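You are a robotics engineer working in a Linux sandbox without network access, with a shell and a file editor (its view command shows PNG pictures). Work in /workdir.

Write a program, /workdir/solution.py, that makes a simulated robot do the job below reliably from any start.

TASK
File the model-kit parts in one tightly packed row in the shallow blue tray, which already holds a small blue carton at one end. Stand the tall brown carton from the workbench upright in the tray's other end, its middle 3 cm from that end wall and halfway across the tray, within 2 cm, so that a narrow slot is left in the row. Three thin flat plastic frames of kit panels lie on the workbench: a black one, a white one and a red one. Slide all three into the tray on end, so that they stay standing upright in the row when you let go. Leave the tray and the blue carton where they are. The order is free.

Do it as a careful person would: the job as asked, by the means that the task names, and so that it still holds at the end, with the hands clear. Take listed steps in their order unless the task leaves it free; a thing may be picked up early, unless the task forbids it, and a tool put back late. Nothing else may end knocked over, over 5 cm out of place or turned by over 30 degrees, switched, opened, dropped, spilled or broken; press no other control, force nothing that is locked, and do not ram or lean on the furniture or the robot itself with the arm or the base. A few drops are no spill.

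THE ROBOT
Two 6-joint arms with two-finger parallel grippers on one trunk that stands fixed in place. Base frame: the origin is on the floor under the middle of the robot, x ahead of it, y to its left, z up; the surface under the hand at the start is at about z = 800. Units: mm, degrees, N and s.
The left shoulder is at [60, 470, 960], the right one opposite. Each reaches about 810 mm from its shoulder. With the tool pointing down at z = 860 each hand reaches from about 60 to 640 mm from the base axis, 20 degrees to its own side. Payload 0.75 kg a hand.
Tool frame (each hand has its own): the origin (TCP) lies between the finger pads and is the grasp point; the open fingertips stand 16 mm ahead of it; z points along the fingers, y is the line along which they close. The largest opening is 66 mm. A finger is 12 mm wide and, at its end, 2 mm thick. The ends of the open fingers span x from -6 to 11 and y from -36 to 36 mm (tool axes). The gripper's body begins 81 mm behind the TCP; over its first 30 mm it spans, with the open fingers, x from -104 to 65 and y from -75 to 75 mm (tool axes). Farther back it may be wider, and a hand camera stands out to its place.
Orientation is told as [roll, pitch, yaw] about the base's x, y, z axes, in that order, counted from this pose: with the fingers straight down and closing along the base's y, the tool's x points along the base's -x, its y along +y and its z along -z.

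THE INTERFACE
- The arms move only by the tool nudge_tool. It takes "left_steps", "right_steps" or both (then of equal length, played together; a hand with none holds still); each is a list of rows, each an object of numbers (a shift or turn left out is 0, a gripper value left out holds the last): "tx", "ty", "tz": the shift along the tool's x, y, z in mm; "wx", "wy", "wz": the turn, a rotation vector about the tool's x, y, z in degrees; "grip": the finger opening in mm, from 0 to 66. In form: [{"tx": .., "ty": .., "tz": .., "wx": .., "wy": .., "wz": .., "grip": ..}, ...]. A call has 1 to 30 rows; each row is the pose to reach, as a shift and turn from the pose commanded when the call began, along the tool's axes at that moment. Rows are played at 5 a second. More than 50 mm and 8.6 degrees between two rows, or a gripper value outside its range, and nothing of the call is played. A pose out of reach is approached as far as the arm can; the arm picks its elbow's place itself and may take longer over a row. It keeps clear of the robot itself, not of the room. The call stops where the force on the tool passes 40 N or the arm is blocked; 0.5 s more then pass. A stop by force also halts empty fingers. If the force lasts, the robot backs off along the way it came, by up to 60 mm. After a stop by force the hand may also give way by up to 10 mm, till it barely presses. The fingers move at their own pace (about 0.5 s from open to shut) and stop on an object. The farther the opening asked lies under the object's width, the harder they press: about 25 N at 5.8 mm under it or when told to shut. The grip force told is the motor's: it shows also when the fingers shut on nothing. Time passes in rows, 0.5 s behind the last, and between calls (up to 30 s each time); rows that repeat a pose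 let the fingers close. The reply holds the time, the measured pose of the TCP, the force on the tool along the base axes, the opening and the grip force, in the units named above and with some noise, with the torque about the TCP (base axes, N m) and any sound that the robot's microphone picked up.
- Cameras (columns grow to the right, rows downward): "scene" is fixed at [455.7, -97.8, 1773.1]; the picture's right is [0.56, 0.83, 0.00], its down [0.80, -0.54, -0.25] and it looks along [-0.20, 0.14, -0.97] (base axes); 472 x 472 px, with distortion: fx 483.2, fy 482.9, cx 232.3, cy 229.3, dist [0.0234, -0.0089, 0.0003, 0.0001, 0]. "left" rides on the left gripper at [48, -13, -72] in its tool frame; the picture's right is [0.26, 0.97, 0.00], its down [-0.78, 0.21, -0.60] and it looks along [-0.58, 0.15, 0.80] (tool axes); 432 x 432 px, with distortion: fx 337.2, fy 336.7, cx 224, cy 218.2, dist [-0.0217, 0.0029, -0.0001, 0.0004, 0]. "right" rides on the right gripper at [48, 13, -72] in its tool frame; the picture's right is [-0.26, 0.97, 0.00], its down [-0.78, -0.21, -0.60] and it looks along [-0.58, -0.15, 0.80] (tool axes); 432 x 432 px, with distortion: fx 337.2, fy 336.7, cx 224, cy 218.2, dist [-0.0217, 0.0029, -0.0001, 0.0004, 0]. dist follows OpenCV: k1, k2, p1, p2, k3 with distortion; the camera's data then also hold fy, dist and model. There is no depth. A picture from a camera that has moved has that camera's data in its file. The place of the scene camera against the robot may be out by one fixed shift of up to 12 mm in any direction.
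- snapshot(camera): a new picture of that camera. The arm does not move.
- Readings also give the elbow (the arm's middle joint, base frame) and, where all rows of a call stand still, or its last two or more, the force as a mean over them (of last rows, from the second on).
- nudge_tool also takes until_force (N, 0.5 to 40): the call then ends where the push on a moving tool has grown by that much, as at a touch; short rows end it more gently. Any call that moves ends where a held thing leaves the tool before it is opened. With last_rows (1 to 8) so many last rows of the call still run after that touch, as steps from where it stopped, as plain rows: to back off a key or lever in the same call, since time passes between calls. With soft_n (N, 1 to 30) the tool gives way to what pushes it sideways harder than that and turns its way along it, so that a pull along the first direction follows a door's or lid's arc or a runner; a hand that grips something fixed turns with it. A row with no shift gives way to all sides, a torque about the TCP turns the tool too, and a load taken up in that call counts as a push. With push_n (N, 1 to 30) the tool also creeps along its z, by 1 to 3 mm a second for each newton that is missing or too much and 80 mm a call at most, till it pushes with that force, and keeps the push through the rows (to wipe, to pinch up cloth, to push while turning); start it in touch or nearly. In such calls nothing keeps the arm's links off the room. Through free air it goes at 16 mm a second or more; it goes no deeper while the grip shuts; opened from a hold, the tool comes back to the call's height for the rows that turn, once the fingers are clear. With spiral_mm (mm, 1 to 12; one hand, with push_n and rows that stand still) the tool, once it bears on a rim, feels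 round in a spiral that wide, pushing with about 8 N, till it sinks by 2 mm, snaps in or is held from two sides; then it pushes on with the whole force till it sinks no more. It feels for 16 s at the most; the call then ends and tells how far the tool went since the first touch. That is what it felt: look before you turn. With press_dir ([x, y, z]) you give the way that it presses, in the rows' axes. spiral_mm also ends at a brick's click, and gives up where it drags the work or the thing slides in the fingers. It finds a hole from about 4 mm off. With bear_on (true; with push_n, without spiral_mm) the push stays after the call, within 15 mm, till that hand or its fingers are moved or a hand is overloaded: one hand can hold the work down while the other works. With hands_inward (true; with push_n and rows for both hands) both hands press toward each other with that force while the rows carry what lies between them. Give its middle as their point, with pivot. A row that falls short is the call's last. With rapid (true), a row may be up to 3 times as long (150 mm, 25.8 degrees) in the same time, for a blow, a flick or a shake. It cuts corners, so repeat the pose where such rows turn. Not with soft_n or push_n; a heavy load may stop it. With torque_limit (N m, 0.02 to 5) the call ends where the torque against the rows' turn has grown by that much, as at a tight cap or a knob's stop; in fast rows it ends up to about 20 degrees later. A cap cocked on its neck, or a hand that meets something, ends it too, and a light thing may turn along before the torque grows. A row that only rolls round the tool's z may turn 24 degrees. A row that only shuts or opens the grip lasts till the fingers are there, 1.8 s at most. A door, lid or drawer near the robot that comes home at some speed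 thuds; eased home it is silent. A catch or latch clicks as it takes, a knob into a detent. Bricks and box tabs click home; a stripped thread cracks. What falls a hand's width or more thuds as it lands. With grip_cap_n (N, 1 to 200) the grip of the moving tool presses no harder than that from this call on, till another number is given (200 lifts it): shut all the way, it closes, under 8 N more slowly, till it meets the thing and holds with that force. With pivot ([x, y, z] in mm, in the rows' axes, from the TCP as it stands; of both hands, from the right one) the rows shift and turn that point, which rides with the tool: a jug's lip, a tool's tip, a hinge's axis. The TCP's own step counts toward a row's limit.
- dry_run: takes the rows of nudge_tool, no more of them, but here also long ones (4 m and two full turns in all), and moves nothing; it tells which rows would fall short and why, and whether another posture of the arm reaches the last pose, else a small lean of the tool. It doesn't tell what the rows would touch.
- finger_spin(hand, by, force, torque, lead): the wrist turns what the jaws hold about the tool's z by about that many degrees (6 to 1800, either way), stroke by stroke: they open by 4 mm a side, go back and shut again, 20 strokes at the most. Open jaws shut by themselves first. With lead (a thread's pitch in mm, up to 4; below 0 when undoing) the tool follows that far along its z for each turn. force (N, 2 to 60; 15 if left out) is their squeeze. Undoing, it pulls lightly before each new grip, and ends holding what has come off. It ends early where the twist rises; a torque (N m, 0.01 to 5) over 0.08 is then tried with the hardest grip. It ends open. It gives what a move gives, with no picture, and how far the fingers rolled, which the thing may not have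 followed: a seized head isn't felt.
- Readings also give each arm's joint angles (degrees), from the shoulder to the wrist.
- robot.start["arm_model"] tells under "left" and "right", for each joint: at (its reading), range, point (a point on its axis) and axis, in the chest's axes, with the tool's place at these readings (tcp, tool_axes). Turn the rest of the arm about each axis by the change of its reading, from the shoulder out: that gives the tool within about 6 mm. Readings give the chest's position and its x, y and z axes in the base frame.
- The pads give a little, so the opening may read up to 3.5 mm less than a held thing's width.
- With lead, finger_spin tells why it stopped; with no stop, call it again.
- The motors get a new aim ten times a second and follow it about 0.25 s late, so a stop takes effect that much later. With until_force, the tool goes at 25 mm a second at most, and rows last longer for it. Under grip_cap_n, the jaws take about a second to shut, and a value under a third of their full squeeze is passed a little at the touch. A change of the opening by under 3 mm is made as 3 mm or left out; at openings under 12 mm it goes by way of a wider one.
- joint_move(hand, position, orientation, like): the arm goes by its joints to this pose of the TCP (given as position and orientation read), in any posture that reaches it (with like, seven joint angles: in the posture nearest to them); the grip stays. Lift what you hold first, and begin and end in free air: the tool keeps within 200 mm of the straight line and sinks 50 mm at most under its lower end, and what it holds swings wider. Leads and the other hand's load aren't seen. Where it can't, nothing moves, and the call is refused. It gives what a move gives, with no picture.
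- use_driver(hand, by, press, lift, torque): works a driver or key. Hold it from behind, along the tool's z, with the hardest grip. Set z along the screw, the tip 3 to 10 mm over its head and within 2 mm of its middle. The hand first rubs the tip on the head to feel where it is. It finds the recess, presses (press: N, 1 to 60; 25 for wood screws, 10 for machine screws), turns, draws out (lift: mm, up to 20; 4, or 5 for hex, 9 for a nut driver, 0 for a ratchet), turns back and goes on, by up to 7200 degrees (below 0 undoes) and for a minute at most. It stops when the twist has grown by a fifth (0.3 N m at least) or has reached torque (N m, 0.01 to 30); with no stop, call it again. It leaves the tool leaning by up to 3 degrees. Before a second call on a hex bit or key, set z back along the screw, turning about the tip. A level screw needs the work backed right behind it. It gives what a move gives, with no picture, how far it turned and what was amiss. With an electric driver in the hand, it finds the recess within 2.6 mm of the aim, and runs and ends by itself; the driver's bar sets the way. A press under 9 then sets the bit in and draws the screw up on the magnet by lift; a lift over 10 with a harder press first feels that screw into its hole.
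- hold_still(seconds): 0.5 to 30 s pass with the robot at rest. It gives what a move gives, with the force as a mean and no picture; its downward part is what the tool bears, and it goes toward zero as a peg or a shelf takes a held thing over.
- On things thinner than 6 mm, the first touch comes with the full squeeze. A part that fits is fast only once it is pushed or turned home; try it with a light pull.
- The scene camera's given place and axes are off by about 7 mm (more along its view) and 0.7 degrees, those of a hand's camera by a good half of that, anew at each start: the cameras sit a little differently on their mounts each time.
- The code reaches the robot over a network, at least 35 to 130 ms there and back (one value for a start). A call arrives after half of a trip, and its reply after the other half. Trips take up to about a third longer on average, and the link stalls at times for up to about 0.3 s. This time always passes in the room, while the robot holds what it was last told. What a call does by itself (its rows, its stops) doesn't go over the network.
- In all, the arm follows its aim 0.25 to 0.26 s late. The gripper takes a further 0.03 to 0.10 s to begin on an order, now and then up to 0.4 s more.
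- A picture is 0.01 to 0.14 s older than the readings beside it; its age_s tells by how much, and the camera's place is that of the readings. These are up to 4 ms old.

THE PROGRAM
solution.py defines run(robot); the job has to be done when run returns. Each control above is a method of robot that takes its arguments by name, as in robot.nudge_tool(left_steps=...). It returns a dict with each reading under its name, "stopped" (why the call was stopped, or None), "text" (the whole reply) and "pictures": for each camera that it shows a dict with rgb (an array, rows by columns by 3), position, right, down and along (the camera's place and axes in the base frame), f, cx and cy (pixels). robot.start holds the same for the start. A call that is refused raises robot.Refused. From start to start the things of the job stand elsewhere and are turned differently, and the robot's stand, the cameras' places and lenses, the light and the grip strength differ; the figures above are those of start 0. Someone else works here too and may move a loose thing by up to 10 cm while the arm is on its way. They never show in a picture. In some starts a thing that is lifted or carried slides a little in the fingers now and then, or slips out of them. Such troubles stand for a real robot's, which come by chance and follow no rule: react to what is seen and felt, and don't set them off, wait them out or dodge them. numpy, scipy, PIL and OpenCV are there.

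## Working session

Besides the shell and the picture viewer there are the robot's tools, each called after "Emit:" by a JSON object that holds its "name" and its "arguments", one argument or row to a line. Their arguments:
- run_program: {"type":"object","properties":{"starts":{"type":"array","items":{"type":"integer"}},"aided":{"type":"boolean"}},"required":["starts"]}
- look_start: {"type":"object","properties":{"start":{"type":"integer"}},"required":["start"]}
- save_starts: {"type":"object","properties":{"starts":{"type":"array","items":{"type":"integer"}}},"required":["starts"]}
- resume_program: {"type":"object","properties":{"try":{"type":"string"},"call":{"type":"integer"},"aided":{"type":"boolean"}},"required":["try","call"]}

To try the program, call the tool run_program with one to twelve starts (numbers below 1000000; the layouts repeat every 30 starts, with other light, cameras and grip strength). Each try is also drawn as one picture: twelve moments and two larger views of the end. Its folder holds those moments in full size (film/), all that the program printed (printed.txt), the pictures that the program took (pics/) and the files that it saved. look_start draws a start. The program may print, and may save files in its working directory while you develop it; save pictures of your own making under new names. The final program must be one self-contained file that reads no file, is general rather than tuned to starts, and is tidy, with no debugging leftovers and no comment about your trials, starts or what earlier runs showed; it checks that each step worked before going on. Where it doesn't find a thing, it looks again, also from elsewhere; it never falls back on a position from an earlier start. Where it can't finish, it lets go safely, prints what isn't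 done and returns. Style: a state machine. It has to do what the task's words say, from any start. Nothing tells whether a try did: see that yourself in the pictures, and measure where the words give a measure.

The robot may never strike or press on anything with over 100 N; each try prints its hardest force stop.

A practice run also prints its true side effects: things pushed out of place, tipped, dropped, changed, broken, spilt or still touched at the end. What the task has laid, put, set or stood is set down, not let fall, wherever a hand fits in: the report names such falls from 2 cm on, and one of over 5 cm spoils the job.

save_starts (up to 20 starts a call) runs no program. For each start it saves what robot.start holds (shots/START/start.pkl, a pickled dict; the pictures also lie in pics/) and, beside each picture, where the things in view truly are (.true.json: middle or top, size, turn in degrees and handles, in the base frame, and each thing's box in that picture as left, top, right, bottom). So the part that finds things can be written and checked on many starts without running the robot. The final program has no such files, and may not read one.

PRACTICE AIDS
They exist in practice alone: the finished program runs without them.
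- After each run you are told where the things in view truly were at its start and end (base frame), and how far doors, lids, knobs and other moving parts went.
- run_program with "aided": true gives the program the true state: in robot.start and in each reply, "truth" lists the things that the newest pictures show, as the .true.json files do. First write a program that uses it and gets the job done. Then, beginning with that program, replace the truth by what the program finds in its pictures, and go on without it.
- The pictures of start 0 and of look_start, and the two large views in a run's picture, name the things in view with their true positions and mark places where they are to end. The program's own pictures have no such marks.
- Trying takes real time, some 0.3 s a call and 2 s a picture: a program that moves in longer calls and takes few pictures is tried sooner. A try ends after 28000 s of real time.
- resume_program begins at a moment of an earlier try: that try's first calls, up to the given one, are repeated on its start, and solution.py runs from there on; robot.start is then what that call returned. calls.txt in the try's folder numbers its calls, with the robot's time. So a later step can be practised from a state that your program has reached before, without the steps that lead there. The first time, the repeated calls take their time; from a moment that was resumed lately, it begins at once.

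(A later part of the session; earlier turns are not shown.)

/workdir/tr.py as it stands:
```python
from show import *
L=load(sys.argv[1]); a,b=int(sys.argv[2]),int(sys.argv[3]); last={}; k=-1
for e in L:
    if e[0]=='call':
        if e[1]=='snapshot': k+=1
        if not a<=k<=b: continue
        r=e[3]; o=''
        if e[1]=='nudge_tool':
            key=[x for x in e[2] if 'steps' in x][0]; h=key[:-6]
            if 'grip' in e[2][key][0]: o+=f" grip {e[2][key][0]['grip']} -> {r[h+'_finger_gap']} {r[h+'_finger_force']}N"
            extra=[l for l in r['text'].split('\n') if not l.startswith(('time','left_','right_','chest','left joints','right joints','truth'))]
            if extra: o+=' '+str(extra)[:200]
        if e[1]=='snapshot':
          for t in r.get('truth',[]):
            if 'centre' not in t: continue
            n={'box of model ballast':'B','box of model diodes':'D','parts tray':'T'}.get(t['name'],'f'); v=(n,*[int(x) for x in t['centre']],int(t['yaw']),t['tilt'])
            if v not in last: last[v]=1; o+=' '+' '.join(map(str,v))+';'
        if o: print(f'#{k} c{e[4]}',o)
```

```bash
cd /workdir && sed -n 1,280p src/e_job.py
```

```text
# ---------------------------------------------------------------- the job

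MOST_TROUBLES = 12
MOST_PICKS = 22
MOST_CATCHES = 5
FRAME_PITCH = 3.0
GRIP_WIDTH = {"brown": 50.0, **dict.fromkeys(FRAMES, 55.0)}
GRIP_FORCE = {"brown": 15, **dict.fromkeys(FRAMES, 10)}
COLOUR = {**{name: name for name in SHAPES}, "tray": "blue"}
BLUE_HEIGHT = 74.0
SIGHTING_SPREAD = (2, 2, 1.5, 0.4, 0.4, 0.7)


def levelled(view, T, height):
    """The pose slid along the line of sight to its known height, and set level."""
    eye = view.T[:3, 3]
    return shift(*eye + (T[:3, 3] - eye) * (height - eye[2]) / (T[2, 3] - eye[2])) @ turn(z=yaw_of(T))


def lean_of(T):
    return np.degrees(np.arccos(np.clip(T[2, 2], -1, 1)))


def blue_end_first(view, tray):
    """The tray's pose, turned so that the blue carton is where the picture shows its lit top."""
    top = [(x, y - 30, BLUE_HEIGHT) for x in (-12, 0, 12) for y in (-15, 0, 15)]
    lit = view.channels[..., 0] * view.colours["blue"]
    return max(both_ways(tray), key=lambda T: view.at(lit, view.project(apply(T, top))).mean())


def blue_edge(view, tray):
    """How far along the row the blue carton's top is seen to reach, and how far that edge is turned."""
    x, y = np.meshgrid(np.arange(-18, 18.1), np.arange(-12, 8, 0.1), indexing="ij")
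    pixel = np.float32(view.project(apply(tray, np.dstack([x, y, 0 * x + BLUE_HEIGHT]))))
    blue = cv2.blur(cv2.remap(view.channels[..., 2], pixel, None, cv2.INTER_LINEAR), (1, 5))
    on_top = np.cumprod(blue > 0.35 * blue[:, :30].mean(1, keepdims=True), 1)
    slope, reach = np.polyfit(x[:, 0], y[0, 0] + 0.1 * on_top.sum(1), 1)
    return reach, np.degrees(slope)


class Job:
    """The state machine: each state is a method that returns the next state, or raises Trouble."""

    def __init__(self, robot):
        self.robot = robot
        self.arms = [Arm(robot, hand) for hand in HANDS]
        self.filer = self.helper = None
        self.where = {}         # poses of the things seen, in the base frame
        self.row = {}           # poses of the things that stand in the tray, in the tray's frame
        self.doubted = {name: [] for name in SHAPES}        # places where a close look did not show the thing
        self.scene, self.scene_error = None, np.zeros(3)
        self.step, self.hold = None, None
        self.catches, self.drag = 0, []
        self.state, self.troubles, self.picks = State.SURVEY, Counter(), Counter()

    def run(self):
        while self.state is not State.FINISH:
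            try:
                note('STATE', self.state.name)
                self.state = getattr(self, self.state.name.lower())()
            except (Trouble, self.robot.Refused) as trouble:
                print(f"{self.state.name}: {trouble}")
                self.troubles[self.state] += 1
                self.state = State.RECOVER if sum(self.troubles.values()) < MOST_TROUBLES + 3 else State.FINISH
        self.finish()

    # ---- states

    def survey(self):
        """Park the arms and find the things in the scene camera's picture."""
        self.step = None
        for arm in self.arms:
            self.park(arm)
        view = self.scene = View(self.robot.snapshot(camera="scene")["pictures"]["scene"])
        view.T = shift(*-self.scene_error) @ view.T
        before, self.where = self.where, {}
        if self.filer and "tray" in before:
            fit = view.locate(TRAY, "blue", before["tray"], (5, 5, 2), 0.7, solids(before, "tray"))
            if fit.merit > 0.6:
                seen = levelled(view, fit.T, BENCH)
                self.set_tray(seen if fit.good and apart(seen, before["tray"])[0] > 6 else before["tray"])
        self.find_missing(view, 0.7)
        return self.after_looking()

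    def search(self):
        """Look over the bench with the hand cameras for what the scene camera does not show."""
        for arm in self.arms:
            for x, y in ((280, 360), (280, 120), (480, 100), (480, 330)):
                missing = [name for name in SHAPES if name not in self.where]
                if missing:
                    spot = {missing[-1]: lying(x, np.sign(arm.shoulder[1]) * y, 0)}
                    self.travel(arm, viewpoint(arm, missing[-1], {**self.where, **spot}, 340))
                    self.find_missing(arm.look(), 0.7 if self.filer else 2.5)
            self.park(arm)
        if "tray" not in self.where or self.filer and not self.next_step():
            raise Trouble("found nothing more that can be picked up")
        return self.after_looking()

    def after_looking(self):
        if "tray" not in self.where:
            return State.SEARCH
        return State.PLAN if self.filer else State.INSPECT

    def inspect(self):
        """Look at the tray from close by with each hand. The one on the blue carton's side will file the frames."""
        for arm in self.arms:
            self.travel(arm, viewpoint(arm, "tray", self.where, 240 + 20 * (self.troubles[State.INSPECT] % 4)))
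            view = arm.look()
            fit, reverse = (view.locate(TRAY, "blue", T, 14, 3, solids(self.where, "tray"))
                            for T in both_ways(self.where["tray"]))
            if reverse.merit > fit.merit + 0.15:
                fit, self.where["tray"] = reverse, self.where["tray"] @ turn(z=180)
            if not fit.good or fit.merit < 0.9:
                self.doubted["tray"].append(self.where["tray"])
                raise Trouble(f"the {arm.hand} camera does not show the tray where it seemed to be")
            arm.correct(self.where["tray"] @ inv(fit.T) @ arm.tool)
            note(rotvec(arm.lean), arm.offset)
            arm.calibrate(SIGHTING_SPREAD)
            self.park(arm)
        self.scene_error = np.mean([arm.errors[9:] for arm in self.arms], 0) * (1.3, 1.3, 0)
        for arm in self.arms:
            arm.shift_sightings(-self.scene_error)
        self.filer, self.helper = sorted(self.arms, key=lambda arm: arm.shoulder @ self.where["tray"][:3, 1])
        self.where = {name: shift(*-self.scene_error) @ T for name, T in self.where.items()}
        note(self.where["tray"][:2, 3])
        return State.SURVEY

    def plan(self):
        """Choose the next pick and place."""
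        if len(self.row) > len(FRAMES) or sum(self.picks.values()) >= MOST_PICKS:
            return State.FINISH
        step = self.step = self.next_step()
        if step: note('step', step.name, step.arm.hand, step.then.name, step.rating, round(np.degrees(np.arcsin(step.grasp[0, 2]))), None if step.target is None else six(step.target)[[0, 1, 5]].astype(int))
        return State.APPROACH if step else State.SEARCH

    def approach(self):
        """Bring the open fingers just over the thing, under the hand camera's guidance."""
        step, arm, name = self.step, self.step.arm, self.step.name
        self.picks[name, step.then] += 1
        if step.then is State.STAND_CARTON:
            self.watch_tray()
        self.travel(arm, viewpoint(arm, name, self.where, 180, step.source @ step.grasp))
        self.doubted[name].append(self.where[name])
        self.sight(arm, arm.look(), name, 6, 1.5)
        self.doubted[name].clear()
        arm.calibrate(SIGHTING_SPREAD)
        self.travel(arm, step.source @ shift(z=45 if name == "brown" else 28) @ step.grasp)
        hover = step.source @ shift(z=26 if name == "brown" else 9)
        for leeway in (1, 1, 1.2, 1.5, 2, 2):
            self.sight(arm, arm.look(), name, 4, 1)
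            miss = difference(np.eye(4), inv(hover) @ arm.tool @ inv(step.grasp))
            note('miss', miss)
            if np.all(np.abs(miss) < np.multiply(leeway, (2.5, 1.5, 4, 0.8, 2, 1.5))):
                return State.RIGHT_CARTON if step.then is State.RIGHT_CARTON else State.GRASP
            arm.settle(hover, inv(step.grasp), (1.5, 1.0, 3.0))
        raise Trouble(f"the {arm.hand} hand does not come to rest over the {name} one")

    def grasp(self):
        """Grip the thing and lift it."""
        step, arm, name = self.step, self.step.arm, self.step.name
        if name == "brown":
            arm.line(step.source @ step.grasp)
        else:
            self.touch_bench()
        arm.grip(0, GRIP_FORCE[name])
        self.hold = inv(arm.tool) @ step.source
        for upward in (0.55, 0.8, 1.0):
            if arm.gap > GRIP_WIDTH[name] + 1:      # the fingertips drag on the bench
                arm.relax(upward)
                arm.grip(0, GRIP_FORCE[name])
        self.check_grip()
        del self.where[name]
        arm.line(shift(z=35 if name == "brown" else 25) @ arm.tool)
        self.check_hold()
        return step.then

    def lay_down(self):
        """Carry the thing to its spot on the bench and set it down."""
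        arm, target = self.step.arm, self.step.target
        self.travel(arm, shift(z=28) @ target @ inv(self.hold))
        self.check_grip()
        arm.line(shift(z=8) @ target @ inv(self.hold))
        arm.touch_down(25)
        note('down', six(inv(target) @ arm.tool @ self.hold), arm.force)
        self.let_go(OPEN)
        arm.line(shift(z=40) @ arm.tool)
        return State.SURVEY

    def right_carton(self):
        """Stroke the fallen carton with the shut fingers; the next survey shows what came of it."""
        arm = self.step.arm
        arm.grip(0, 10)
        arm.line(*self.step.target, mm=3)
        arm.line(shift(z=80) @ arm.tool)
        arm.grip(OPEN)
        return State.SURVEY

    def stand_carton(self):
        """Lower the carton into the tray's free end, against the end wall, while the other hand watches."""
        arm = self.step.arm
        home = inv(self.where["tray"]) @ self.step.target

        def place(y, z):
            return self.where["tray"] @ shift(0, y, z) @ home
        self.travel(arm, place(-2.5, 38) @ inv(self.hold))
        for z in (33, 28):
            self.watch_carton(arm.tool @ self.hold)
            arm.settle(place(-5.5, z), self.hold, (1.2, 1.5, 3))
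        self.watch_carton(arm.tool @ self.hold)
        if not arm.sink((arm.tool @ self.hold - place(0, 13))[2, 3]):
            raise Trouble("the brown carton is held up on the tray's rim")
        self.watch_carton(arm.tool @ self.hold)
        for attempt in range(3):
            if attempt:
                arm.line(place(-3, 11) @ inv(self.hold), mm=3)
            arm.line(place(1.5, 7) @ inv(self.hold), place(3.5, -3) @ inv(self.hold), mm=2)
            if self.watch_carton(arm.tool @ self.hold)[1, 3] > home[1, 3] - 1:
                break
        arm.touch_down(10)
        return State.RELEASE_CARTON

    def release_carton(self):
        """Let go of the carton and see that it stands where it should."""
        arm = self.step.arm
        self.let_go(60)
        arm.line(shift(z=45) @ arm.tool)
        arm.grip(OPEN)
        self.where["brown"] = self.where["tray"] @ CARTON_PLACE
        self.park(arm)
        carton = self.watch_carton(self.where["brown"])
        if lean_of(carton) > 3 or carton[1, 3] < CARTON_PLACE[1, 3] - 2.5:
            raise Trouble("the brown carton does not stand against the tray's end wall")
        self.row["brown"] = carton
        return State.SURVEY

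    def offer_frame(self):
        """Hang the frame upright over the blue carton."""
        self.travel(self.step.arm, self.tool_for(-16, 118))
        self.watch_foot(4)
        self.step.arm.line(self.tool_for(-12, 84))
        self.watch_foot(1.5)
        self.step.arm.settle(self.in_slot(-6, 82.5), self.hold @ FOOT, (3, 3, 2))
        self.catches, self.drag = 0, []
        return State.AIM_FRAME

    def aim_frame(self):
        """Sweep the frame over the slot, which pushes leaning frames upright."""
        arm, width = self.step.arm, self.slot_width()
        entry, overshoot = 0.4 * width + 0.8, 0.5
        for _ in range(7):
            aim = entry - overshoot
            arm.settle(self.in_slot(aim, 82.5), self.hold @ FOOT, (1.5, 1, 2))
            if not arm.sink(max(self.foot()[2] - 78.5, 2), self.drag):
                note('CATCH', self.foot())
                arm.line(shift(z=3) @ arm.tool, self.tool_for(-6, 83), mm=4)
                self.watch_foot(1.5)
                continue
            edge_seen = self.watch_foot(1.5, by_edge=True)
            x, y, _ = self.foot()
            if edge_seen and abs(x) < 2.5 and 1.3 + 0.16 * width < y < width - 1.6:
                return State.SLIDE_FRAME
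            overshoot = (overshoot + y - aim) / 2 if edge_seen else overshoot - 1.5
        raise Trouble(f"the {self.step.name} frame does not come to rest over the slot")

    def slide_frame(self):
        """Slide the frame down near the blue carton, clear of the other frames' bars."""
        arm, width, last = self.step.arm, self.slot_width(), len(self.row) == len(FRAMES)
        free = arm.sink(self.foot()[2] - 71, self.drag)
        while self.catches <= MOST_CATCHES:
            low_enough = 6 + 0.3 * self.catches if last else 13
            if not free and self.foot()[2] > low_enough:
                self.catches += 1
                note('CATCH', self.foot())
                arm.line(shift(z=4) @ arm.tool, mm=2)
            self.watch_foot(1, by_edge=True)
            _, y, z = self.foot()
            if z > BLUE_HEIGHT - (1 if y > 0 else 12):
                self.catches += free
                return State.AIM_FRAME
            if z < low_enough:
```

```bash
cd /workdir && sed -n 280,540p src/e_job.py; cat src/x_log.py; cat mk.sh
```

```text
            if z < low_enough:
                return State.RELEASE_FRAME if last else State.CLOSE_ROW
            path = max(0.25 * width + 1.4 - 0.4 * self.catches, 1.8)
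            if not free or y > width - 2:
                arm.settle(self.in_slot(path, min(z, 70)), self.hold @ FOOT, (1.5, 0.8, 3))
            free = arm.lower(self.tool_for(path, 66.5 if z > 69.5 else max(z - 22, 3.5 if last else 9)), self.drag)
        raise Trouble(f"the {self.step.name} frame is held up on its way down")

    def close_row(self):
        """Move the frame up to the row and set it down, so that the slot stays open for the next one."""
        self.step.arm.line(self.tool_for(self.slot_width() - 1.8, 5.5, lean=1.5), mm=2)
        self.step.arm.sink(max(self.foot()[2] - 4, 0), self.drag)
        return State.RELEASE_FRAME

    def release_frame(self):
        """Let go of the frame, draw the fingers back, and see that it stands in the slot."""
        arm, name, tray = self.step.arm, self.step.name, self.where["tray"]
        x, y, _ = self.foot()
        self.let_go(59)
        arm.line(shift(*-8 * tray[:3, 1]) @ shift(z=3) @ arm.tool, mm=4)
        arm.grip(OPEN)
        arm.line(shift(*-22 * tray[:3, 1]) @ shift(z=34) @ arm.tool)
        view = arm.look()
        self.sight(arm, view, "tray", 2, 0.3)
        fit = max(view.locate(FRAME, name, self.in_slot(y, 4) @ shift(x) @ turn(x=lean) @ inv(FOOT), 1.5, 1,
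                              [(TRAY, tray), (BROWN, self.where["brown"])]) for lean in (0, 3, 6))
        foot = inv(tray) @ fit.T @ FOOT
        note('filed', six(foot))
        if fit.edges < 0.55 or foot[2, 3] > 9 or lean_of(foot) > 12:
            raise Trouble(f"the {name} frame does not stand in the slot")
        self.row[name] = inv(tray) @ fit.T
        self.set_tray(tray)
        return State.SURVEY

    def recover(self):
        """Take what is still held back to where it came from, or else get the empty hand clear."""
        if self.hold is not None and self.gripping():
            arm = self.step.arm
            held = arm.tool @ self.hold
            lowest = apply(held, SHAPES[self.step.name].edges[:, 0])[:, 2].min()
            arm.line(shift(z=max(BENCH + (110 if lean_of(held) > 45 else 40) - lowest, 5)) @ arm.tool, mm=5)
            self.step.target = self.step.source
            return State.LAY_DOWN
        if self.hold is not None and self.step.then is State.OFFER_FRAME and norm(self.foot()[:2]) < 12:
            return State.RELEASE_FRAME      # it may have slid home by itself
        if self.step:
            self.step.arm.relax()
            self.let_go(OPEN)
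            with suppress(Trouble):
                self.step.arm.line(shift(z=40) @ self.step.arm.tool)
        hopeless = sum(self.troubles.values()) >= MOST_TROUBLES or self.troubles[State.SEARCH] > 1
        return State.FINISH if hopeless else State.SURVEY

    def finish(self):
        """Leave the hands empty and clear, and tell what is left undone."""
        if self.hold is not None:
            with suppress(Trouble, self.robot.Refused):
                self.step.arm.touch_down(self.step.arm.tool[2, 3] - BENCH)
            self.let_go(OPEN)
        for arm in self.arms:
            with suppress(Trouble, self.robot.Refused):
                self.park(arm)
        undone = [name for name in ("brown", *FRAMES) if name not in self.row]
        print("Not done. Missing from the row: " + ", ".join(undone) if undone else "The row is complete.")

    # ---- looking

    def set_tray(self, tray):
        self.where.update(tray=tray, **{name: tray @ T for name, T in self.row.items()})

    def find_missing(self, view, degrees):
        for name, height, rim in [*((name, BENCH + THICKNESS / 2, 1) for name in FRAMES),
                                  ("tray", BENCH, 25), ("brown", BENCH, 90)]:
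            if name in self.where or name in self.row:
                continue
            fit = view.find(SHAPES[name], COLOUR[name], height, rim, degrees, solids(self.where), self.doubted[name])
            if name == "brown" and "tray" in self.where and self.find_fallen_carton(view, degrees, fit):
                continue
            if fit and name == "tray":
                fit = view.locate(TRAY, "blue", blue_end_first(view, fit.T), 2, degrees)
                self.set_tray(levelled(view, fit.T, height))
            if fit:
                view.ignore(apply(fit.T, SHAPES[name].edges[:, 0]), 7 if name == "tray" else 1)
                in_tray = name == "brown" and "tray" in self.where and apart(fit.T, self.where["tray"])[0] < 50
                self.where[name] = levelled(view, fit.T, height + in_tray * CARTON_PLACE[2, 3])
                note(name, six(self.where[name])[[0, 1, 5]].astype(int), fit.edges, float(fit.colour))

    def find_fallen_carton(self, view, degrees, standing):
        """Whether the carton lies on its side. It topples off the tray's rim, so its bottom is the end near the tray."""
        fit = view.find(FALLEN_BROWN, "brown", BENCH, 50, degrees, solids(self.where), [])
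        if not fit or not fit.good or standing and fit.edges < standing.edges + 0.05:
            return False
        self.where["brown"] = min((T @ ON_ITS_SIDE for T in both_ways(levelled(view, fit.T, BENCH))),
                                  key=lambda T: apart(T, self.where["tray"])[0])
        note('fallen', six(fit.T), fit.edges, standing and standing.edges)
        return True

    def sight(self, arm, view, name, mm, degrees):
        """Find a resting thing in the hand camera's view, and correct the arm's pose by it."""
        others = solids(self.where, name)
        if self.hold is not None:
            others.append((SOLIDS[self.step.name], self.step.arm.tool @ self.hold))
        fit = view.locate(SHAPES[name], COLOUR[name], self.where[name], mm, degrees, others)
        distance, angle = apart(fit.T, self.where[name])
        if not fit.good or distance > 6 + 3 * mm or angle > 6:
            raise Trouble(f"the {arm.hand} camera does not show the {name} one where it was")
        arm.correct(self.where[name] @ inv(fit.T) @ arm.tool)
        view.T = arm.tool @ arm.mount
        note(*((rotvec(arm.lean),) if np.max(mm) in (3, 5) else ()), arm.offset)
        return fit

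    def watch_tray(self):
        """Point the filing hand's camera at the tray, from a place where nothing behind it muddles its rim."""
        arm, tray = self.filer, self.where["tray"]
        for back in (120, 95, 140, 110):
            self.travel(arm, tray @ shift(0, -back, 255) @ turn(z=-90) @ tilted(-62) @ shift(*-arm.mount[:3, 3]))
            if self.sight(arm, arm.look(), "tray", 8, 1.5).edges > 0.88:
                break
        arm.calibrate(SIGHTING_SPREAD)

    def watch_carton(self, guess):
        """The carton's pose in the tray's frame, as the watching hand's camera shows it."""
        view = self.filer.look()
        tray = view.locate(TRAY, "blue", self.where["tray"], (1.5, 1.5, 0.02), (0.02, 0.02, 1), [(BROWN, guess)])
        fit = view.locate(BROWN, "brown", guess, (4, 4, 0.2 if self.hold is None else 1.5), (0.15, 2, 2),
                          [(TRAY, tray.T)])
        if not tray.good or fit.merit < 0.65:
            raise Trouble("the brown carton is not to be seen over the tray")
        self.set_tray(levelled(view, tray.T, BENCH))
        note('carton', six(inv(tray.T) @ fit.T), tray.T[:2, 3])
        if self.hold is not None:
            self.step.arm.correct(fit.T @ inv(self.hold))
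        return inv(tray.T) @ fit.T

    def slot_width(self):
        empty = min(self.row["brown"][1, 3], CARTON_PLACE[1, 3]) - 25
        return max(empty - FRAME_PITCH * (len(self.row) - 1), 5.2)

    def in_slot(self, y, z):
        """A pose for a frame's foot, y from the blue carton and in line with the last thing in the row."""
        x = np.clip([*self.row.values()][-1][0, 3], -4, 4)
        return self.where["tray"] @ shift(x, y, z) @ turn(z=wrap(yaw_of(self.row["brown"]), 180) / 2)

    def tool_for(self, y, z, lean=0.0):
        return self.in_slot(y, z) @ turn(x=lean) @ inv(self.hold @ FOOT)

    def foot(self):
        """Where the held frame's foot is: across the row, along it from the blue carton, and above the bench."""
        return (inv(self.in_slot(0, 0)) @ self.step.arm.tool @ self.hold @ FOOT)[:3, 3]

    def watch_foot(self, mm, by_edge=False):
        """Measure the foot against the tray, or finely against the blue carton's edge (False if it hides that)."""
        arm, tray = self.step.arm, self.where["tray"]
        view = self.check_hold()
        self.sight(arm, view, "tray", mm, (0.03, 0.1, 0.5))
        if by_edge:
            edge, turned = blue_edge(view, tray)
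            eye, sole = apply(inv(tray), view.T[:3, 3]), self.foot() - (0, THICKNESS / 2, 0)
            covered = sole[1] + max(sole[2] - BLUE_HEIGHT, 0) * (sole[1] - eye[1]) / (eye[2] - sole[2])
            note('edge', edge, turned, covered)
            if edge > covered - 0.8 or abs(edge) > 5:
                note('foot?', self.foot())
                return False
            arm.correct(shift(*-edge * tray[:3, 1]) @ arm.tool)
        note('foot', six(inv(self.in_slot(0, 0)) @ self.step.arm.tool @ self.hold @ FOOT))
        return True

    def gripping(self):
        return abs(self.step.arm.gap + 1 - GRIP_WIDTH[self.step.name]) < 3

    def check_grip(self):
        if not self.gripping():
            raise Trouble(f"the {self.step.name} one is not between the fingers")

    def check_hold(self):
        """Make sure the thing is still held, and see how a frame now sits in the fingers."""
        arm, name = self.step.arm, self.step.name
        self.check_grip()
        if name == "brown":
            return None
        view = arm.look()
        fit = view.locate(FRAME, name, arm.tool @ self.hold, 2, 2, [(TRAY, self.where["tray"])])
        note('hold', six(self.step.grasp @ inv(arm.tool) @ fit.T))
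        if fit.edges < 0.55 or apart(arm.tool, fit.T @ self.step.grasp)[1] > 12:
            raise Trouble(f"the {name} frame sits badly in the fingers")
        self.hold = inv(arm.tool) @ fit.T
        return view

    # ---- planning

    def next_step(self):
        loose = [name for name in FRAMES if name in self.where and name not in self.row]
        if "brown" not in self.where:
            return None
        if lean_of(self.where["brown"]) > 45:
            return best(righting_steps(self.arms, self.where))
        if "brown" not in self.row:
            return best(self.clearing_step(name) for name in loose) or best(carton_steps(self.helper, self.where))
        step = best(step for name in loose for step in filing_steps(self.filer, self.where, name))
        return step if step and step.rating > 0.45 else best([step, *(self.relay(name) for name in loose)])

    def relay(self, name):
        def is_bare(points):
            wood = self.scene.at(self.scene.colours["bench"], self.scene.project(points)) > 0.3
            return np.mean(wood | (FRAME_SLAB.distance(apply(inv(self.where[name]), points)) < 8)) > 0.93
        step = relay_step(self.arms, self.filer, self.where, name, is_bare)
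        return step and replace(step, rating=step.rating * 0.7 ** self.picks[name, State.LAY_DOWN])

    def clearing_step(self, name):
        """Moving a frame away first, if the brown carton in the tray would hem it in."""
        later = {**self.where, "brown": self.where["tray"] @ CARTON_PLACE}
        then = best([*lifting_steps(self.arms, later, name), *filing_steps(self.filer, later, name)])
        if then and then.rating > 0.5:
            return None
        now = self.relay(name)
        return now if best([then, now]) is now else None

    # ---- moving

    def go(self, arm, joints):
        if np.abs(joints - arm.joints).max() < 1:
            return
        points = GRIPPER
        if self.hold is not None and arm is self.step.arm:
            points = np.vstack([points, apply(self.hold, SOLIDS[self.step.name].edges[:, 0])])
        arm.follow(route(arm, joints, [*obstacles(self.where), (BENCH_TOP, np.eye(4))], points))

    def travel(self, arm, T):
        arm.correct()
        self.go(arm, arm.solve(T))

    def park(self, arm):
        arm.correct()
        self.go(arm, arm.rest)

    def touch_bench(self):
        """Lower the open fingertips onto the bench beside the frame."""
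        step, arm = self.step, self.step.arm
        for press, allowed in ((1.5, 1.0), (3.0, 1.5), (5.0, 2.0)):
            arm.line(step.source @ shift(z=-press) @ step.grasp, mm=5)
            self.sight(arm, arm.look(), step.name, 2, 1)
            height = (inv(step.source) @ arm.tool - step.grasp)[2, 3]
            note('touch', six(inv(step.source) @ arm.tool @ inv(step.grasp)), height)
            if height < allowed:
                return
        raise Trouble(f"the fingers do not get down beside the {step.name} frame")

    def let_go(self, opening):
        self.step.arm.grip(opening)
        self.hold = None


def run(robot):
    Job(robot).run()

# ---- development logging (not part of the final program)
import pickle, traceback, builtins
LOG = []
class Logged:
    def __init__(s, robot):
        s.robot = robot; s.start = robot.start; s.Refused = robot.Refused; s.n = 0
        LOG.append(('call', 'start', {}, robot.start, 0))
    def __getattr__(s, n):
        f = getattr(s.robot, n)
        def g(**k):
            r = f(**k); s.n += 1
            rr = dict(r)
            if 'truth' in rr: rr['truth'] = [t for t in rr['truth'] if any(w in t['name'] for w in ('ballast', 'sprue', 'diodes', 'parts tray'))]
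            LOG.append(('call', n, k, rr, s.n)); return r
        return g
JOB = []
_jinit = Job.__init__
def _jinit2(s, robot):
    JOB.append(s)
    if 'RESUME' not in globals(): return _jinit(s, robot)
    import zlib, base64
    d = pickle.loads(zlib.decompress(base64.b85decode(RESUME[1])))
    s.robot = robot; s.arms = [Arm.__new__(Arm) for _ in HANDS]
    for a, v in zip(s.arms, d.pop('arms')): a.__dict__.update(v, robot=robot)
    get = lambda h: h and s.arms[HANDS.index(h)]
    s.__dict__.update(d); s.filer, s.helper = get(d['filer']), get(d['helper'])
    if s.scene: s.scene = View(*s.scene)
    if s.step: s.step = Step(**{**s.step, 'arm': get(s.step['arm']), 'then': State[s.step['then']]})
    s.state = State[RESUME[0]]
Job.__init__ = _jinit2
def _dump(s):
    d = dict(s.__dict__); d.pop('robot'); d.pop('state'); d['troubles'] = Counter(); d['picks'] = Counter()
    d['arms'] = [{k: v for k, v in a.__dict__.items() if k != 'robot'} for a in s.arms]
    d.update(filer=s.filer and s.filer.hand, helper=s.helper and s.helper.hand, scene=None,
             step=s.step and {**s.step.__dict__, 'arm': s.step.arm.hand, 'then': s.step.then.name})
    d = pickle.loads(pickle.dumps(d)); d['scene'] = s.scene and (s.scene.rec['picture'], s.scene.T)
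    return d
def note(*a):
    if a and isinstance(a[0], str) and a[0] == 'STATE': LOG.append(('state', a[1], JOB[0].robot.n, _dump(JOB[0])))
    with np.printoptions(precision=1, suppress=True, linewidth=200):
        LOG.append(('note', ' '.join(('%.2f' % x) if isinstance(x, float) else str(x) for x in a)))
def six(T): return np.r_[T[:3, 3], rotvec(T)]
def _name(shape): return [k for k, v in globals().items() if v is shape][:1] or [[(m, 2 * h) for m, h in zip(shape.middle, shape.half)]]
_init, _locate, _mask = View.__init__, View.locate, View.mask_fingers
def _init2(s, picture, camera=None):
    _init(s, picture, camera); s.rec = dict(picture=picture, T=s.T, mask=None)
def _mask2(s, tool, gap):
    _mask(s, tool, gap); s.rec['mask'] = (inv(s.T) @ tool, gap)
def _locate2(s, shape, colour, guess, mm, degrees, others=(), **k):
    f = _locate(s, shape, colour, guess, mm, degrees, others, **k)
    LOG.append(('fit', s.rec, s.T, _name(shape)[0], colour, guess, mm, degrees, [(_name(a)[0], T) for a, T in others], f.T, f.edges, f.colour, f.spread))
    return f
View.__init__, View.locate, View.mask_fingers = _init2, _locate2, _mask2
def print(*a): note(*a); builtins.print(*a)
_run = run
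def run(robot):
    try: _run(Logged(robot))
    except Exception: print(traceback.format_exc()[-700:])
    finally: pickle.dump(LOG, open('log.pkl', 'wb'))
cd /workdir; cat src/[a-w]_*.py src/x_log.py > solution.py; python3 -m pyflakes solution.py 2>/dev/null | head; python3 -m py_compile solution.py
```

```bash
cd /workdir && cat jobof.py ed.py res.py t_x.py; ls runs | grep 022; python3 show.py 022_start82 | tail -60
```

```text
from show import *
def jobof(st):
    d=dict(st[3]); s=Job.__new__(Job); s.arms=[Arm.__new__(Arm) for _ in HANDS]
    for a,v in zip(s.arms,d.pop('arms')): a.__dict__.update(v)
    get=lambda h:h and s.arms[HANDS.index(h)]
    s.__dict__.update(d); s.filer,s.helper=get(d['filer']),get(d['helper'])
    if s.step: s.step=Step(**{**s.step,'arm':get(s.step['arm']),'then':State[s.step['then']]})
    return s
def sub(f,a,b):
    f='/workdir/src/'+f; s=open(f).read(); assert s.count(a)==1,(s.count(a),a); open(f,'w').write(s.replace(a,b))
def between(f,a,b,new):
    f='/workdir/src/'+f; s=open(f).read(); i=s.index(a); j=s.index(b,i+1); open(f,'w').write(s[:i]+new+s[j:])
# res.py RUN            list state entries;  res.py RUN CALL STATE  -> solution.py that resumes there
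from show import *
import zlib,base64,os
L=load(sys.argv[1]); S=[e for e in L if e[0]=='state']
if len(sys.argv)==2: print([(e[2],e[1]) for e in S if e[1]!='PLAN'])
else:
    e=[e for e in S if e[2]==int(sys.argv[2]) and e[1]==sys.argv[3]][0]; os.system('sh /workdir/mk.sh'); e[3]['troubles']=Counter()
    open('/workdir/solution.py','a').write('\nRESUME=%r\n'%((e[1],base64.b85encode(zlib.compress(pickle.dumps(e[3])))),))
from jobof import *
import time
np.set_printoptions(precision=1,suppress=True,linewidth=200)
# standing vs fallen scores in scene pictures
for d in sorted(sum([glob.glob(f'/workdir/runs/{r}') for r in sys.argv[1:]],[])):
    L=pickle.load(open(d+'/log.pkl','rb')); o=''
    for st in [e for e in L if e[0]=='state' and e[1]=='PLAN' and 'brown' not in e[3]['row']][:3]:
        j=jobof(st); v=View(*st[3]['scene']); w={k:T for k,T in j.where.items() if k!='brown'}
        for k,T in w.items(): v.ignore(apply(T,SHAPES[k].edges[:,0]),1) if k!='tray' else 0
        a=v.find(BROWN,'brown',BENCH,90,.7,solids(w),[]); b=v.find(FALLEN_BROWN,'brown',BENCH,50,.7,solids(w),[])
        o+=' %.2f/%.2f'%(a.edges if a else 0,b.edges if b else 0)
    print(d.split('start')[1]+':'+o,end='; ',flush=True)
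022_start72
022_start73
022_start74
022_start75
022_start76
022_start77
022_start78
022_start79
022_start80
022_start81
022_start82
022_start83
#15 c79 <blue 0.93 0.85> | [-0.3 0.2 0.3]
#16 c83 <brown 0.52 0.76> | APPROACH: the left camera does not show the brown one where it was | RECOVER | SURVEY
#17 c91 | white [272 22 118] 1.00 1.00 | red [250 199 52] 0.99 0.91 | black [300 -233 58] 1.00 0.79 | PLAN | SEARCH
#18 c94 <brown 0.43 0.12> <brown 0.42 0.10> <brown 0.40 0.12>
#19 c97 <brown 0.53 0.51> <brown 0.50 0.56> <brown 0.51 0.16> <brown 0.46 0.37>
#20 c100 <brown 0.58 0.59> <brown 0.57 0.06> <brown 0.54 0.05> <brown 0.59 0.45>
#21 c103 <brown 0.42 0.10>
#22 c107 <brown 0.52 0.30> <brown 0.46 0.21> <brown 0.46 0.12> <brown 0.35 0.26>
#23 c110 <brown 0.33 0.11> <brown 0.43 0.14> <brown 0.48 0.61> <brown 0.32 0.24>
#24 c113 <brown 0.32 0.10>
#25 c116 <brown 0.45 0.04> <brown 0.32 0.05> <brown 0.49 0.08> <brown 0.52 0.63> | SEARCH: found nothing more that can be picked up | RECOVER | SURVEY
#26 c118 | white [272 22 118] 1.00 1.00 | red [250 199 52] 0.99 0.92 | black [300 -233 58] 1.00 0.79 | PLAN | SEARCH
#27 c121 <brown 0.44 0.10> <brown 0.38 0.09>
#28 c124 <brown 0.56 0.52> <brown 0.50 0.14> <brown 0.65 0.51> <brown 0.41 0.36> | brown [382 112 96] 0.65 0.51 | PLAN | step brown left STAND_CARTON 1.00 25 [392 -14 0] | APPROACH
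#29 c130 <blue 0.94 0.85> | [-0.4 0.3 0.1]
#30 c134 <brown 0.58 0.52> | [-5.5 15.8 2.4]
#31 c137 <brown 1.00 0.59> | [-2.5 -13.8 -2. ] | miss [14.5 -4.3 17. 1. -0.4 1. ]
#32 c141 <brown 0.87 0.55> | [-4.4 -18.2 3.7] | miss [3.5 -2.8 4. 0.2 0.1 0. ]
#33 c144 <brown 0.85 0.53> | [-5.2 -20.4 5. ] | miss [1. -1.7 1.5 0. 0.4 0. ] | GRASP | GRASP: the brown one is not between the fingers | RECOVER | SURVEY
#34 c154 | white [272 22 118] 1.00 1.00 | red [250 199 52] 0.99 0.92 | black [300 -233 58] 1.00 0.79 | brown [397 70 6] 0.75 0.67 | PLAN | step brown left STAND_CARTON 1.00 25 [392 -14 0] | APPROACH
#35 c158 <blue 0.93 0.85> | [0. 0.4 0.1]
#36 c162 <brown 0.61 0.72> | [-8.5 -1.1 7.1]
#37 c165 <brown 0.60 0.51> | [-0. -0.7 3.8] | miss [0.2 -2.3 24.8 -0. -0. 0.2]
#38 c169 <brown 0.62 0.50> | [5.8 -0.5 10.1] | miss [5.4 -0.6 6.2 -0.4 0.2 0.3]
#39 c172 <brown 0.67 0.66> | [4.4 1.3 26.1] | miss [0.3 2.7 16.8 0.5 -0.1 -0. ]
#40 c175 <brown 0.76 0.69> | [-4.6 1.2 34.1] | miss [-9.4 1.7 8.3 0.2 0.2 -0.1]
#41 c178 <brown 0.72 0.66> | [-4.6 1.8 34.2] | miss [0.8 -0.3 0.4 -0.1 0. -0.1] | GRASP | GRASP: the brown one is not between the fingers | RECOVER | SURVEY
#42 c188 | white [272 22 118] 1.00 1.00 | red [250 199 52] 0.99 0.92 | black [300 -233 58] 1.00 0.80 | brown [400 69 4] 0.81 0.65 | PLAN | step brown left STAND_CARTON 1.00 25 [392 -14 0] | APPROACH
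#43 c192 <blue 0.91 0.89> | [-0.5 1.3 -1.5]
#44 c196 <brown 0.57 0.72> | [8.5 0.2 -5.1]
#45 c199 <brown 0.60 0.48> | [1.9 -1.8 5.6] | miss [2.2 -2.1 26. -0.1 -0.3 -0.1]
#46 c202 <brown 0.63 0.58> | [9. -1. 12.] | miss [7.2 -1.9 6.2 -0.6 -0.5 -0.5]
#47 c205 <brown 0.76 0.67> | [24.2 -0.2 13.4] | miss [15.2 0.8 0.7 0.5 -0.1 0.1]
#48 c209 <brown 0.69 0.73> | [26.6 -0.2 13.7] | miss [2.9 -0.3 0.2 0.1 -0.5 0.1] | GRASP | GRASP: the brown one is not between the fingers | RECOVER | SURVEY
#49 c219 | white [272 22 118] 1.00 1.00 | red [250 199 52] 0.99 0.92 | black [300 -233 58] 1.00 0.79 | brown [400 69 4] 0.80 0.65 | PLAN | step brown left STAND_CARTON 1.00 25 [392 -14 0] | APPROACH
#50 c223 <blue 0.91 0.89> | [-0.5 1.2 -1.6]
#51 c227 <brown 0.54 0.76> | APPROACH: the left camera does not show the brown one where it was | RECOVER | SURVEY
#52 c235 | white [272 22 118] 1.00 1.00 | red [250 199 52] 0.99 0.93 | black [300 -233 58] 1.00 0.79 | brown [400 69 4] 0.80 0.65 | PLAN | step brown left STAND_CARTON 1.00 25 [392 -14 0] | APPROACH
#53 c239 <blue 0.91 0.89> | [-0.3 1.2 -1.1]
#54 c243 <brown 0.57 0.72> | [7. -0.5 -3. ]
#55 c246 <brown 0.62 0.43> | [2.3 -2.1 6.8] | miss [2.1 -3.2 25.5 -0.1 -0.1 0.2]
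#56 c249 <brown 0.63 0.55> | [9.9 -2. 13.7] | miss [7.4 -1.8 5.4 -0.8 -0.9 -0.6]
#57 c252 <brown 0.76 0.68> | [23. -0.9 14.6] | miss [13.7 0.3 1. 0.4 -0.2 -0.3]
#58 c258 <brown 0.68 0.73> | [26.3 -1.1 15. ] | miss [2. 0.1 -0.6 -0.1 0.2 0.3] | GRASP | GRASP: the brown one is not between the fingers | RECOVER | SURVEY
#59 c268 | white [272 22 118] 1.00 1.00 | red [250 199 52] 0.99 0.92 | black [300 -233 58] 1.00 0.79 | brown [400 69 4] 0.80 0.65 | PLAN | step brown left STAND_CARTON 1.00 25 [392 -14 0] | APPROACH
#60 c272 <blue 0.92 0.89> | [-0.2 0.9 -1.3]
#61 c276 <brown 0.56 0.67> | [-8.6 -0.9 4.1]
#62 c279 <brown 0.63 0.45> | [1.5 -2.4 5.8] | miss [2.7 -2. 26.3 -0.1 -0.2 0.2]
#63 c282 <brown 0.61 0.56> | [8.4 -1.9 12.5] | miss [7.8 -0.9 6.1 -0.3 -0.5 -0.3]
#64 c287 <brown 0.66 0.71> | [10.1 -0.3 24.1] | miss [0.7 1.5 10.4 0.1 -0. -0.2]
#65 c290 <brown 0.75 0.73> | APPROACH: the left camera does not show the brown one where it was | RECOVER | SURVEY
#66 c298 | white [272 22 118] 1.00 1.00 | red [250 199 52] 0.99 0.92 | black [300 -233 58] 1.00 0.79 | brown [400 69 5] 0.80 0.65 | PLAN | step brown left STAND_CARTON 1.00 25 [392 -14 0] | APPROACH
#67 c302 <blue 0.87 0.88> | [-0.3 1.1 -1. ]
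#68 c305 <blue 0.87 0.95> | [0.2 0.5 -0.4]
#69 c308 <blue 0.93 0.87> | [-0.6 1.6 -1.5]
#70 c312 <brown 0.63 0.72> | [-0.4 0.2 11.9]
#71 c315 <brown 0.59 0.42> | [3. -2.7 6. ] | miss [3.7 -2.3 24.3 -0.3 -0.3 0.2]
#72 c318 <brown 0.57 0.53> | [11. -2. 11.7] | miss [8.2 -0.6 5.6 -0.5 -0.2 -0.2]
#73 c321 <brown 0.78 0.69> | [24.7 -1. 13.3] | miss [15.2 -0.2 1.4 0.2 -0.5 -0.5]
#74 c326 <brown 0.69 0.73> | [27.4 -0.8 13.5] | miss [3.1 -0.2 -0.6 0. -0.5 0. ] | GRASP | GRASP: the brown one is not between the fingers | RECOVER | Not done. Missing from the row: brown, white, red, black
```

```bash
cd /workdir && python3 show.py 022_start82 | head -18; python3 res.py 022_start82 | cut -c1-700; python3 tr.py 022_start82 8 14 | tail -40; ls runs/022_start82 runs/022_start82/film
```

```text
 | SURVEY
#0 c4 | white [270 26 118] 1.00 1.00 | red [247 202 52] 0.99 0.92 | black [298 -230 58] 1.00 0.79 | tray [389 -47 0] 0.72 0.89 | brown [406 98 1] 1.00 1.00 | INSPECT
#1 c8 <blue 0.94 0.83> <blue 0.52 0.73> | [-0.4 -0.5 -2.7] [-13. 1.7 -0.5]
#2 c14 <blue 0.90 0.85> <blue 0.44 0.78> | [0.6 1.1 -0.6] [-12.2 1.2 -0. ] | [392.1 -51.3] | SURVEY
#3 c17 | white [272 22 118] 1.00 1.00 | red [250 199 52] 0.99 0.91 | black [300 -233 58] 1.00 0.80 | brown [409 94 0] 1.00 1.00 | PLAN | step brown left STAND_CARTON 1.00 25 [392 -14 0] | APPROACH
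#4 c21 <blue 0.94 0.84> | [2.1 -0.1 3.7]
#5 c25 <brown 0.96 1.00> | [-5.3 1. 1.7]
#6 c28 <brown 0.97 1.00> | [-3.8 2.6 0.3] | miss [-3.5 3.8 21.9 0.3 -0. 0.6]
#7 c31 <brown 0.95 1.00> | [-3.5 3. -0.2] | miss [0.5 0.5 -0.4 -0.2 -0. 0.2] | GRASP | STAND_CARTON STOP 35 stopped in row 6 (left hand): the held thing left the tool; the commanded pose is now the measured one | STAND_CARTON: stopped in row 6 (left hand): the held thing left the tool | RECOVER | SURVEY
#8 c43 | white [272 22 118] 1.00 1.00 | red [250 199 52] 0.99 0.92 | black [300 -233 58] 1.00 0.79 | brown [397 70 6] 0.74 0.67 | PLAN | step brown left STAND_CARTON 1.00 25 [392 -14 0] | APPROACH
#9 c47 <blue 0.94 0.85> | [-0.5 0.6 0.8]
#10 c51 <brown 0.53 0.71> | APPROACH: the left camera does not show the brown one where it was | RECOVER | SURVEY
#11 c59 | white [272 22 118] 1.00 1.00 | red [250 199 52] 0.99 0.92 | black [300 -233 58] 1.00 0.79 | brown [393 107 5] 0.60 0.54 | PLAN | step brown left STAND_CARTON 1.00 25 [392 -14 0] | APPROACH
#12 c63 <blue 0.93 0.85> | [-0.3 0.1 0.6]
#13 c67 <brown 0.53 0.63> | APPROACH: the left camera does not show the brown one where it was | RECOVER | SURVEY
#14 c75 | white [272 22 118] 1.00 1.00 | red [250 199 52] 0.99 0.93 | black [300 -233 58] 1.00 0.79 | brown [397 70 6] 0.76 0.67 | PLAN | step brown left STAND_CARTON 1.00 25 [392 -14 0] | APPROACH
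#15 c79 <blue 0.93 0.85> | [-0.3 0.2 0.3]
#16 c83 <brown 0.52 0.76> | APPROACH: the left camera does not show the brown one where it was | RECOVER | SURVEY
[(0, 'SURVEY'), (4, 'INSPECT'), (16, 'SURVEY'), (17, 'APPROACH'), (31, 'GRASP'), (34, 'STAND_CARTON'), (35, 'RECOVER'), (38, 'SURVEY'), (43, 'APPROACH'), (51, 'RECOVER'), (54, 'SURVEY'), (59, 'APPROACH'), (67, 'RECOVER'), (70, 'SURVEY'), (75, 'APPROACH'), (83, 'RECOVER'), (86, 'SURVEY'), (91, 'SEARCH'), (117, 'RECOVER'), (117, 'SURVEY'), (118, 'SEARCH'), (126, 'APPROACH'), (144, 'GRASP'), (146, 'RECOVER'), (149, 'SURVEY'), (154, 'APPROACH'), (178, 'GRASP'), (180, 'RECOVER'), (183, 'SURVEY'), (188, 'APPROACH'), (209, 'GRASP'), (211, 'RECOVER'), (214, 'SURVEY'), (219, 'APPROACH'), (227, 'RECOVER'), (230, 'SURVEY'), (235, 'APPROACH'), (258, 'GRASP'), (260, 'RECOVER'), (263, 'SURVEY'), (268, 'AP
#8 c43  B 412 88 825 6 90; f 310 -232 801 149 0; f 283 22 801 28 0; f 261 197 801 -37 0;
#9 c47  D 400 -80 839 -90 0; T 399 -51 812 -90 0;
#10 c53  grip 66.0 -> 65.9 0.0N
#13 c69  grip 66.0 -> 65.9 0.1N
runs/022_start82:
calls.txt
film
film.png
log.pkl
pics
printed.txt
solution.py

runs/022_start82/film:
00_0s.png
01_43s.png
02_66s.png
03_101s.png
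04_144s.png
05_183s.png
06_246s.png
07_311s.png
08_389s.png
09_510s.png
10_539s.png
11_620s.png
```

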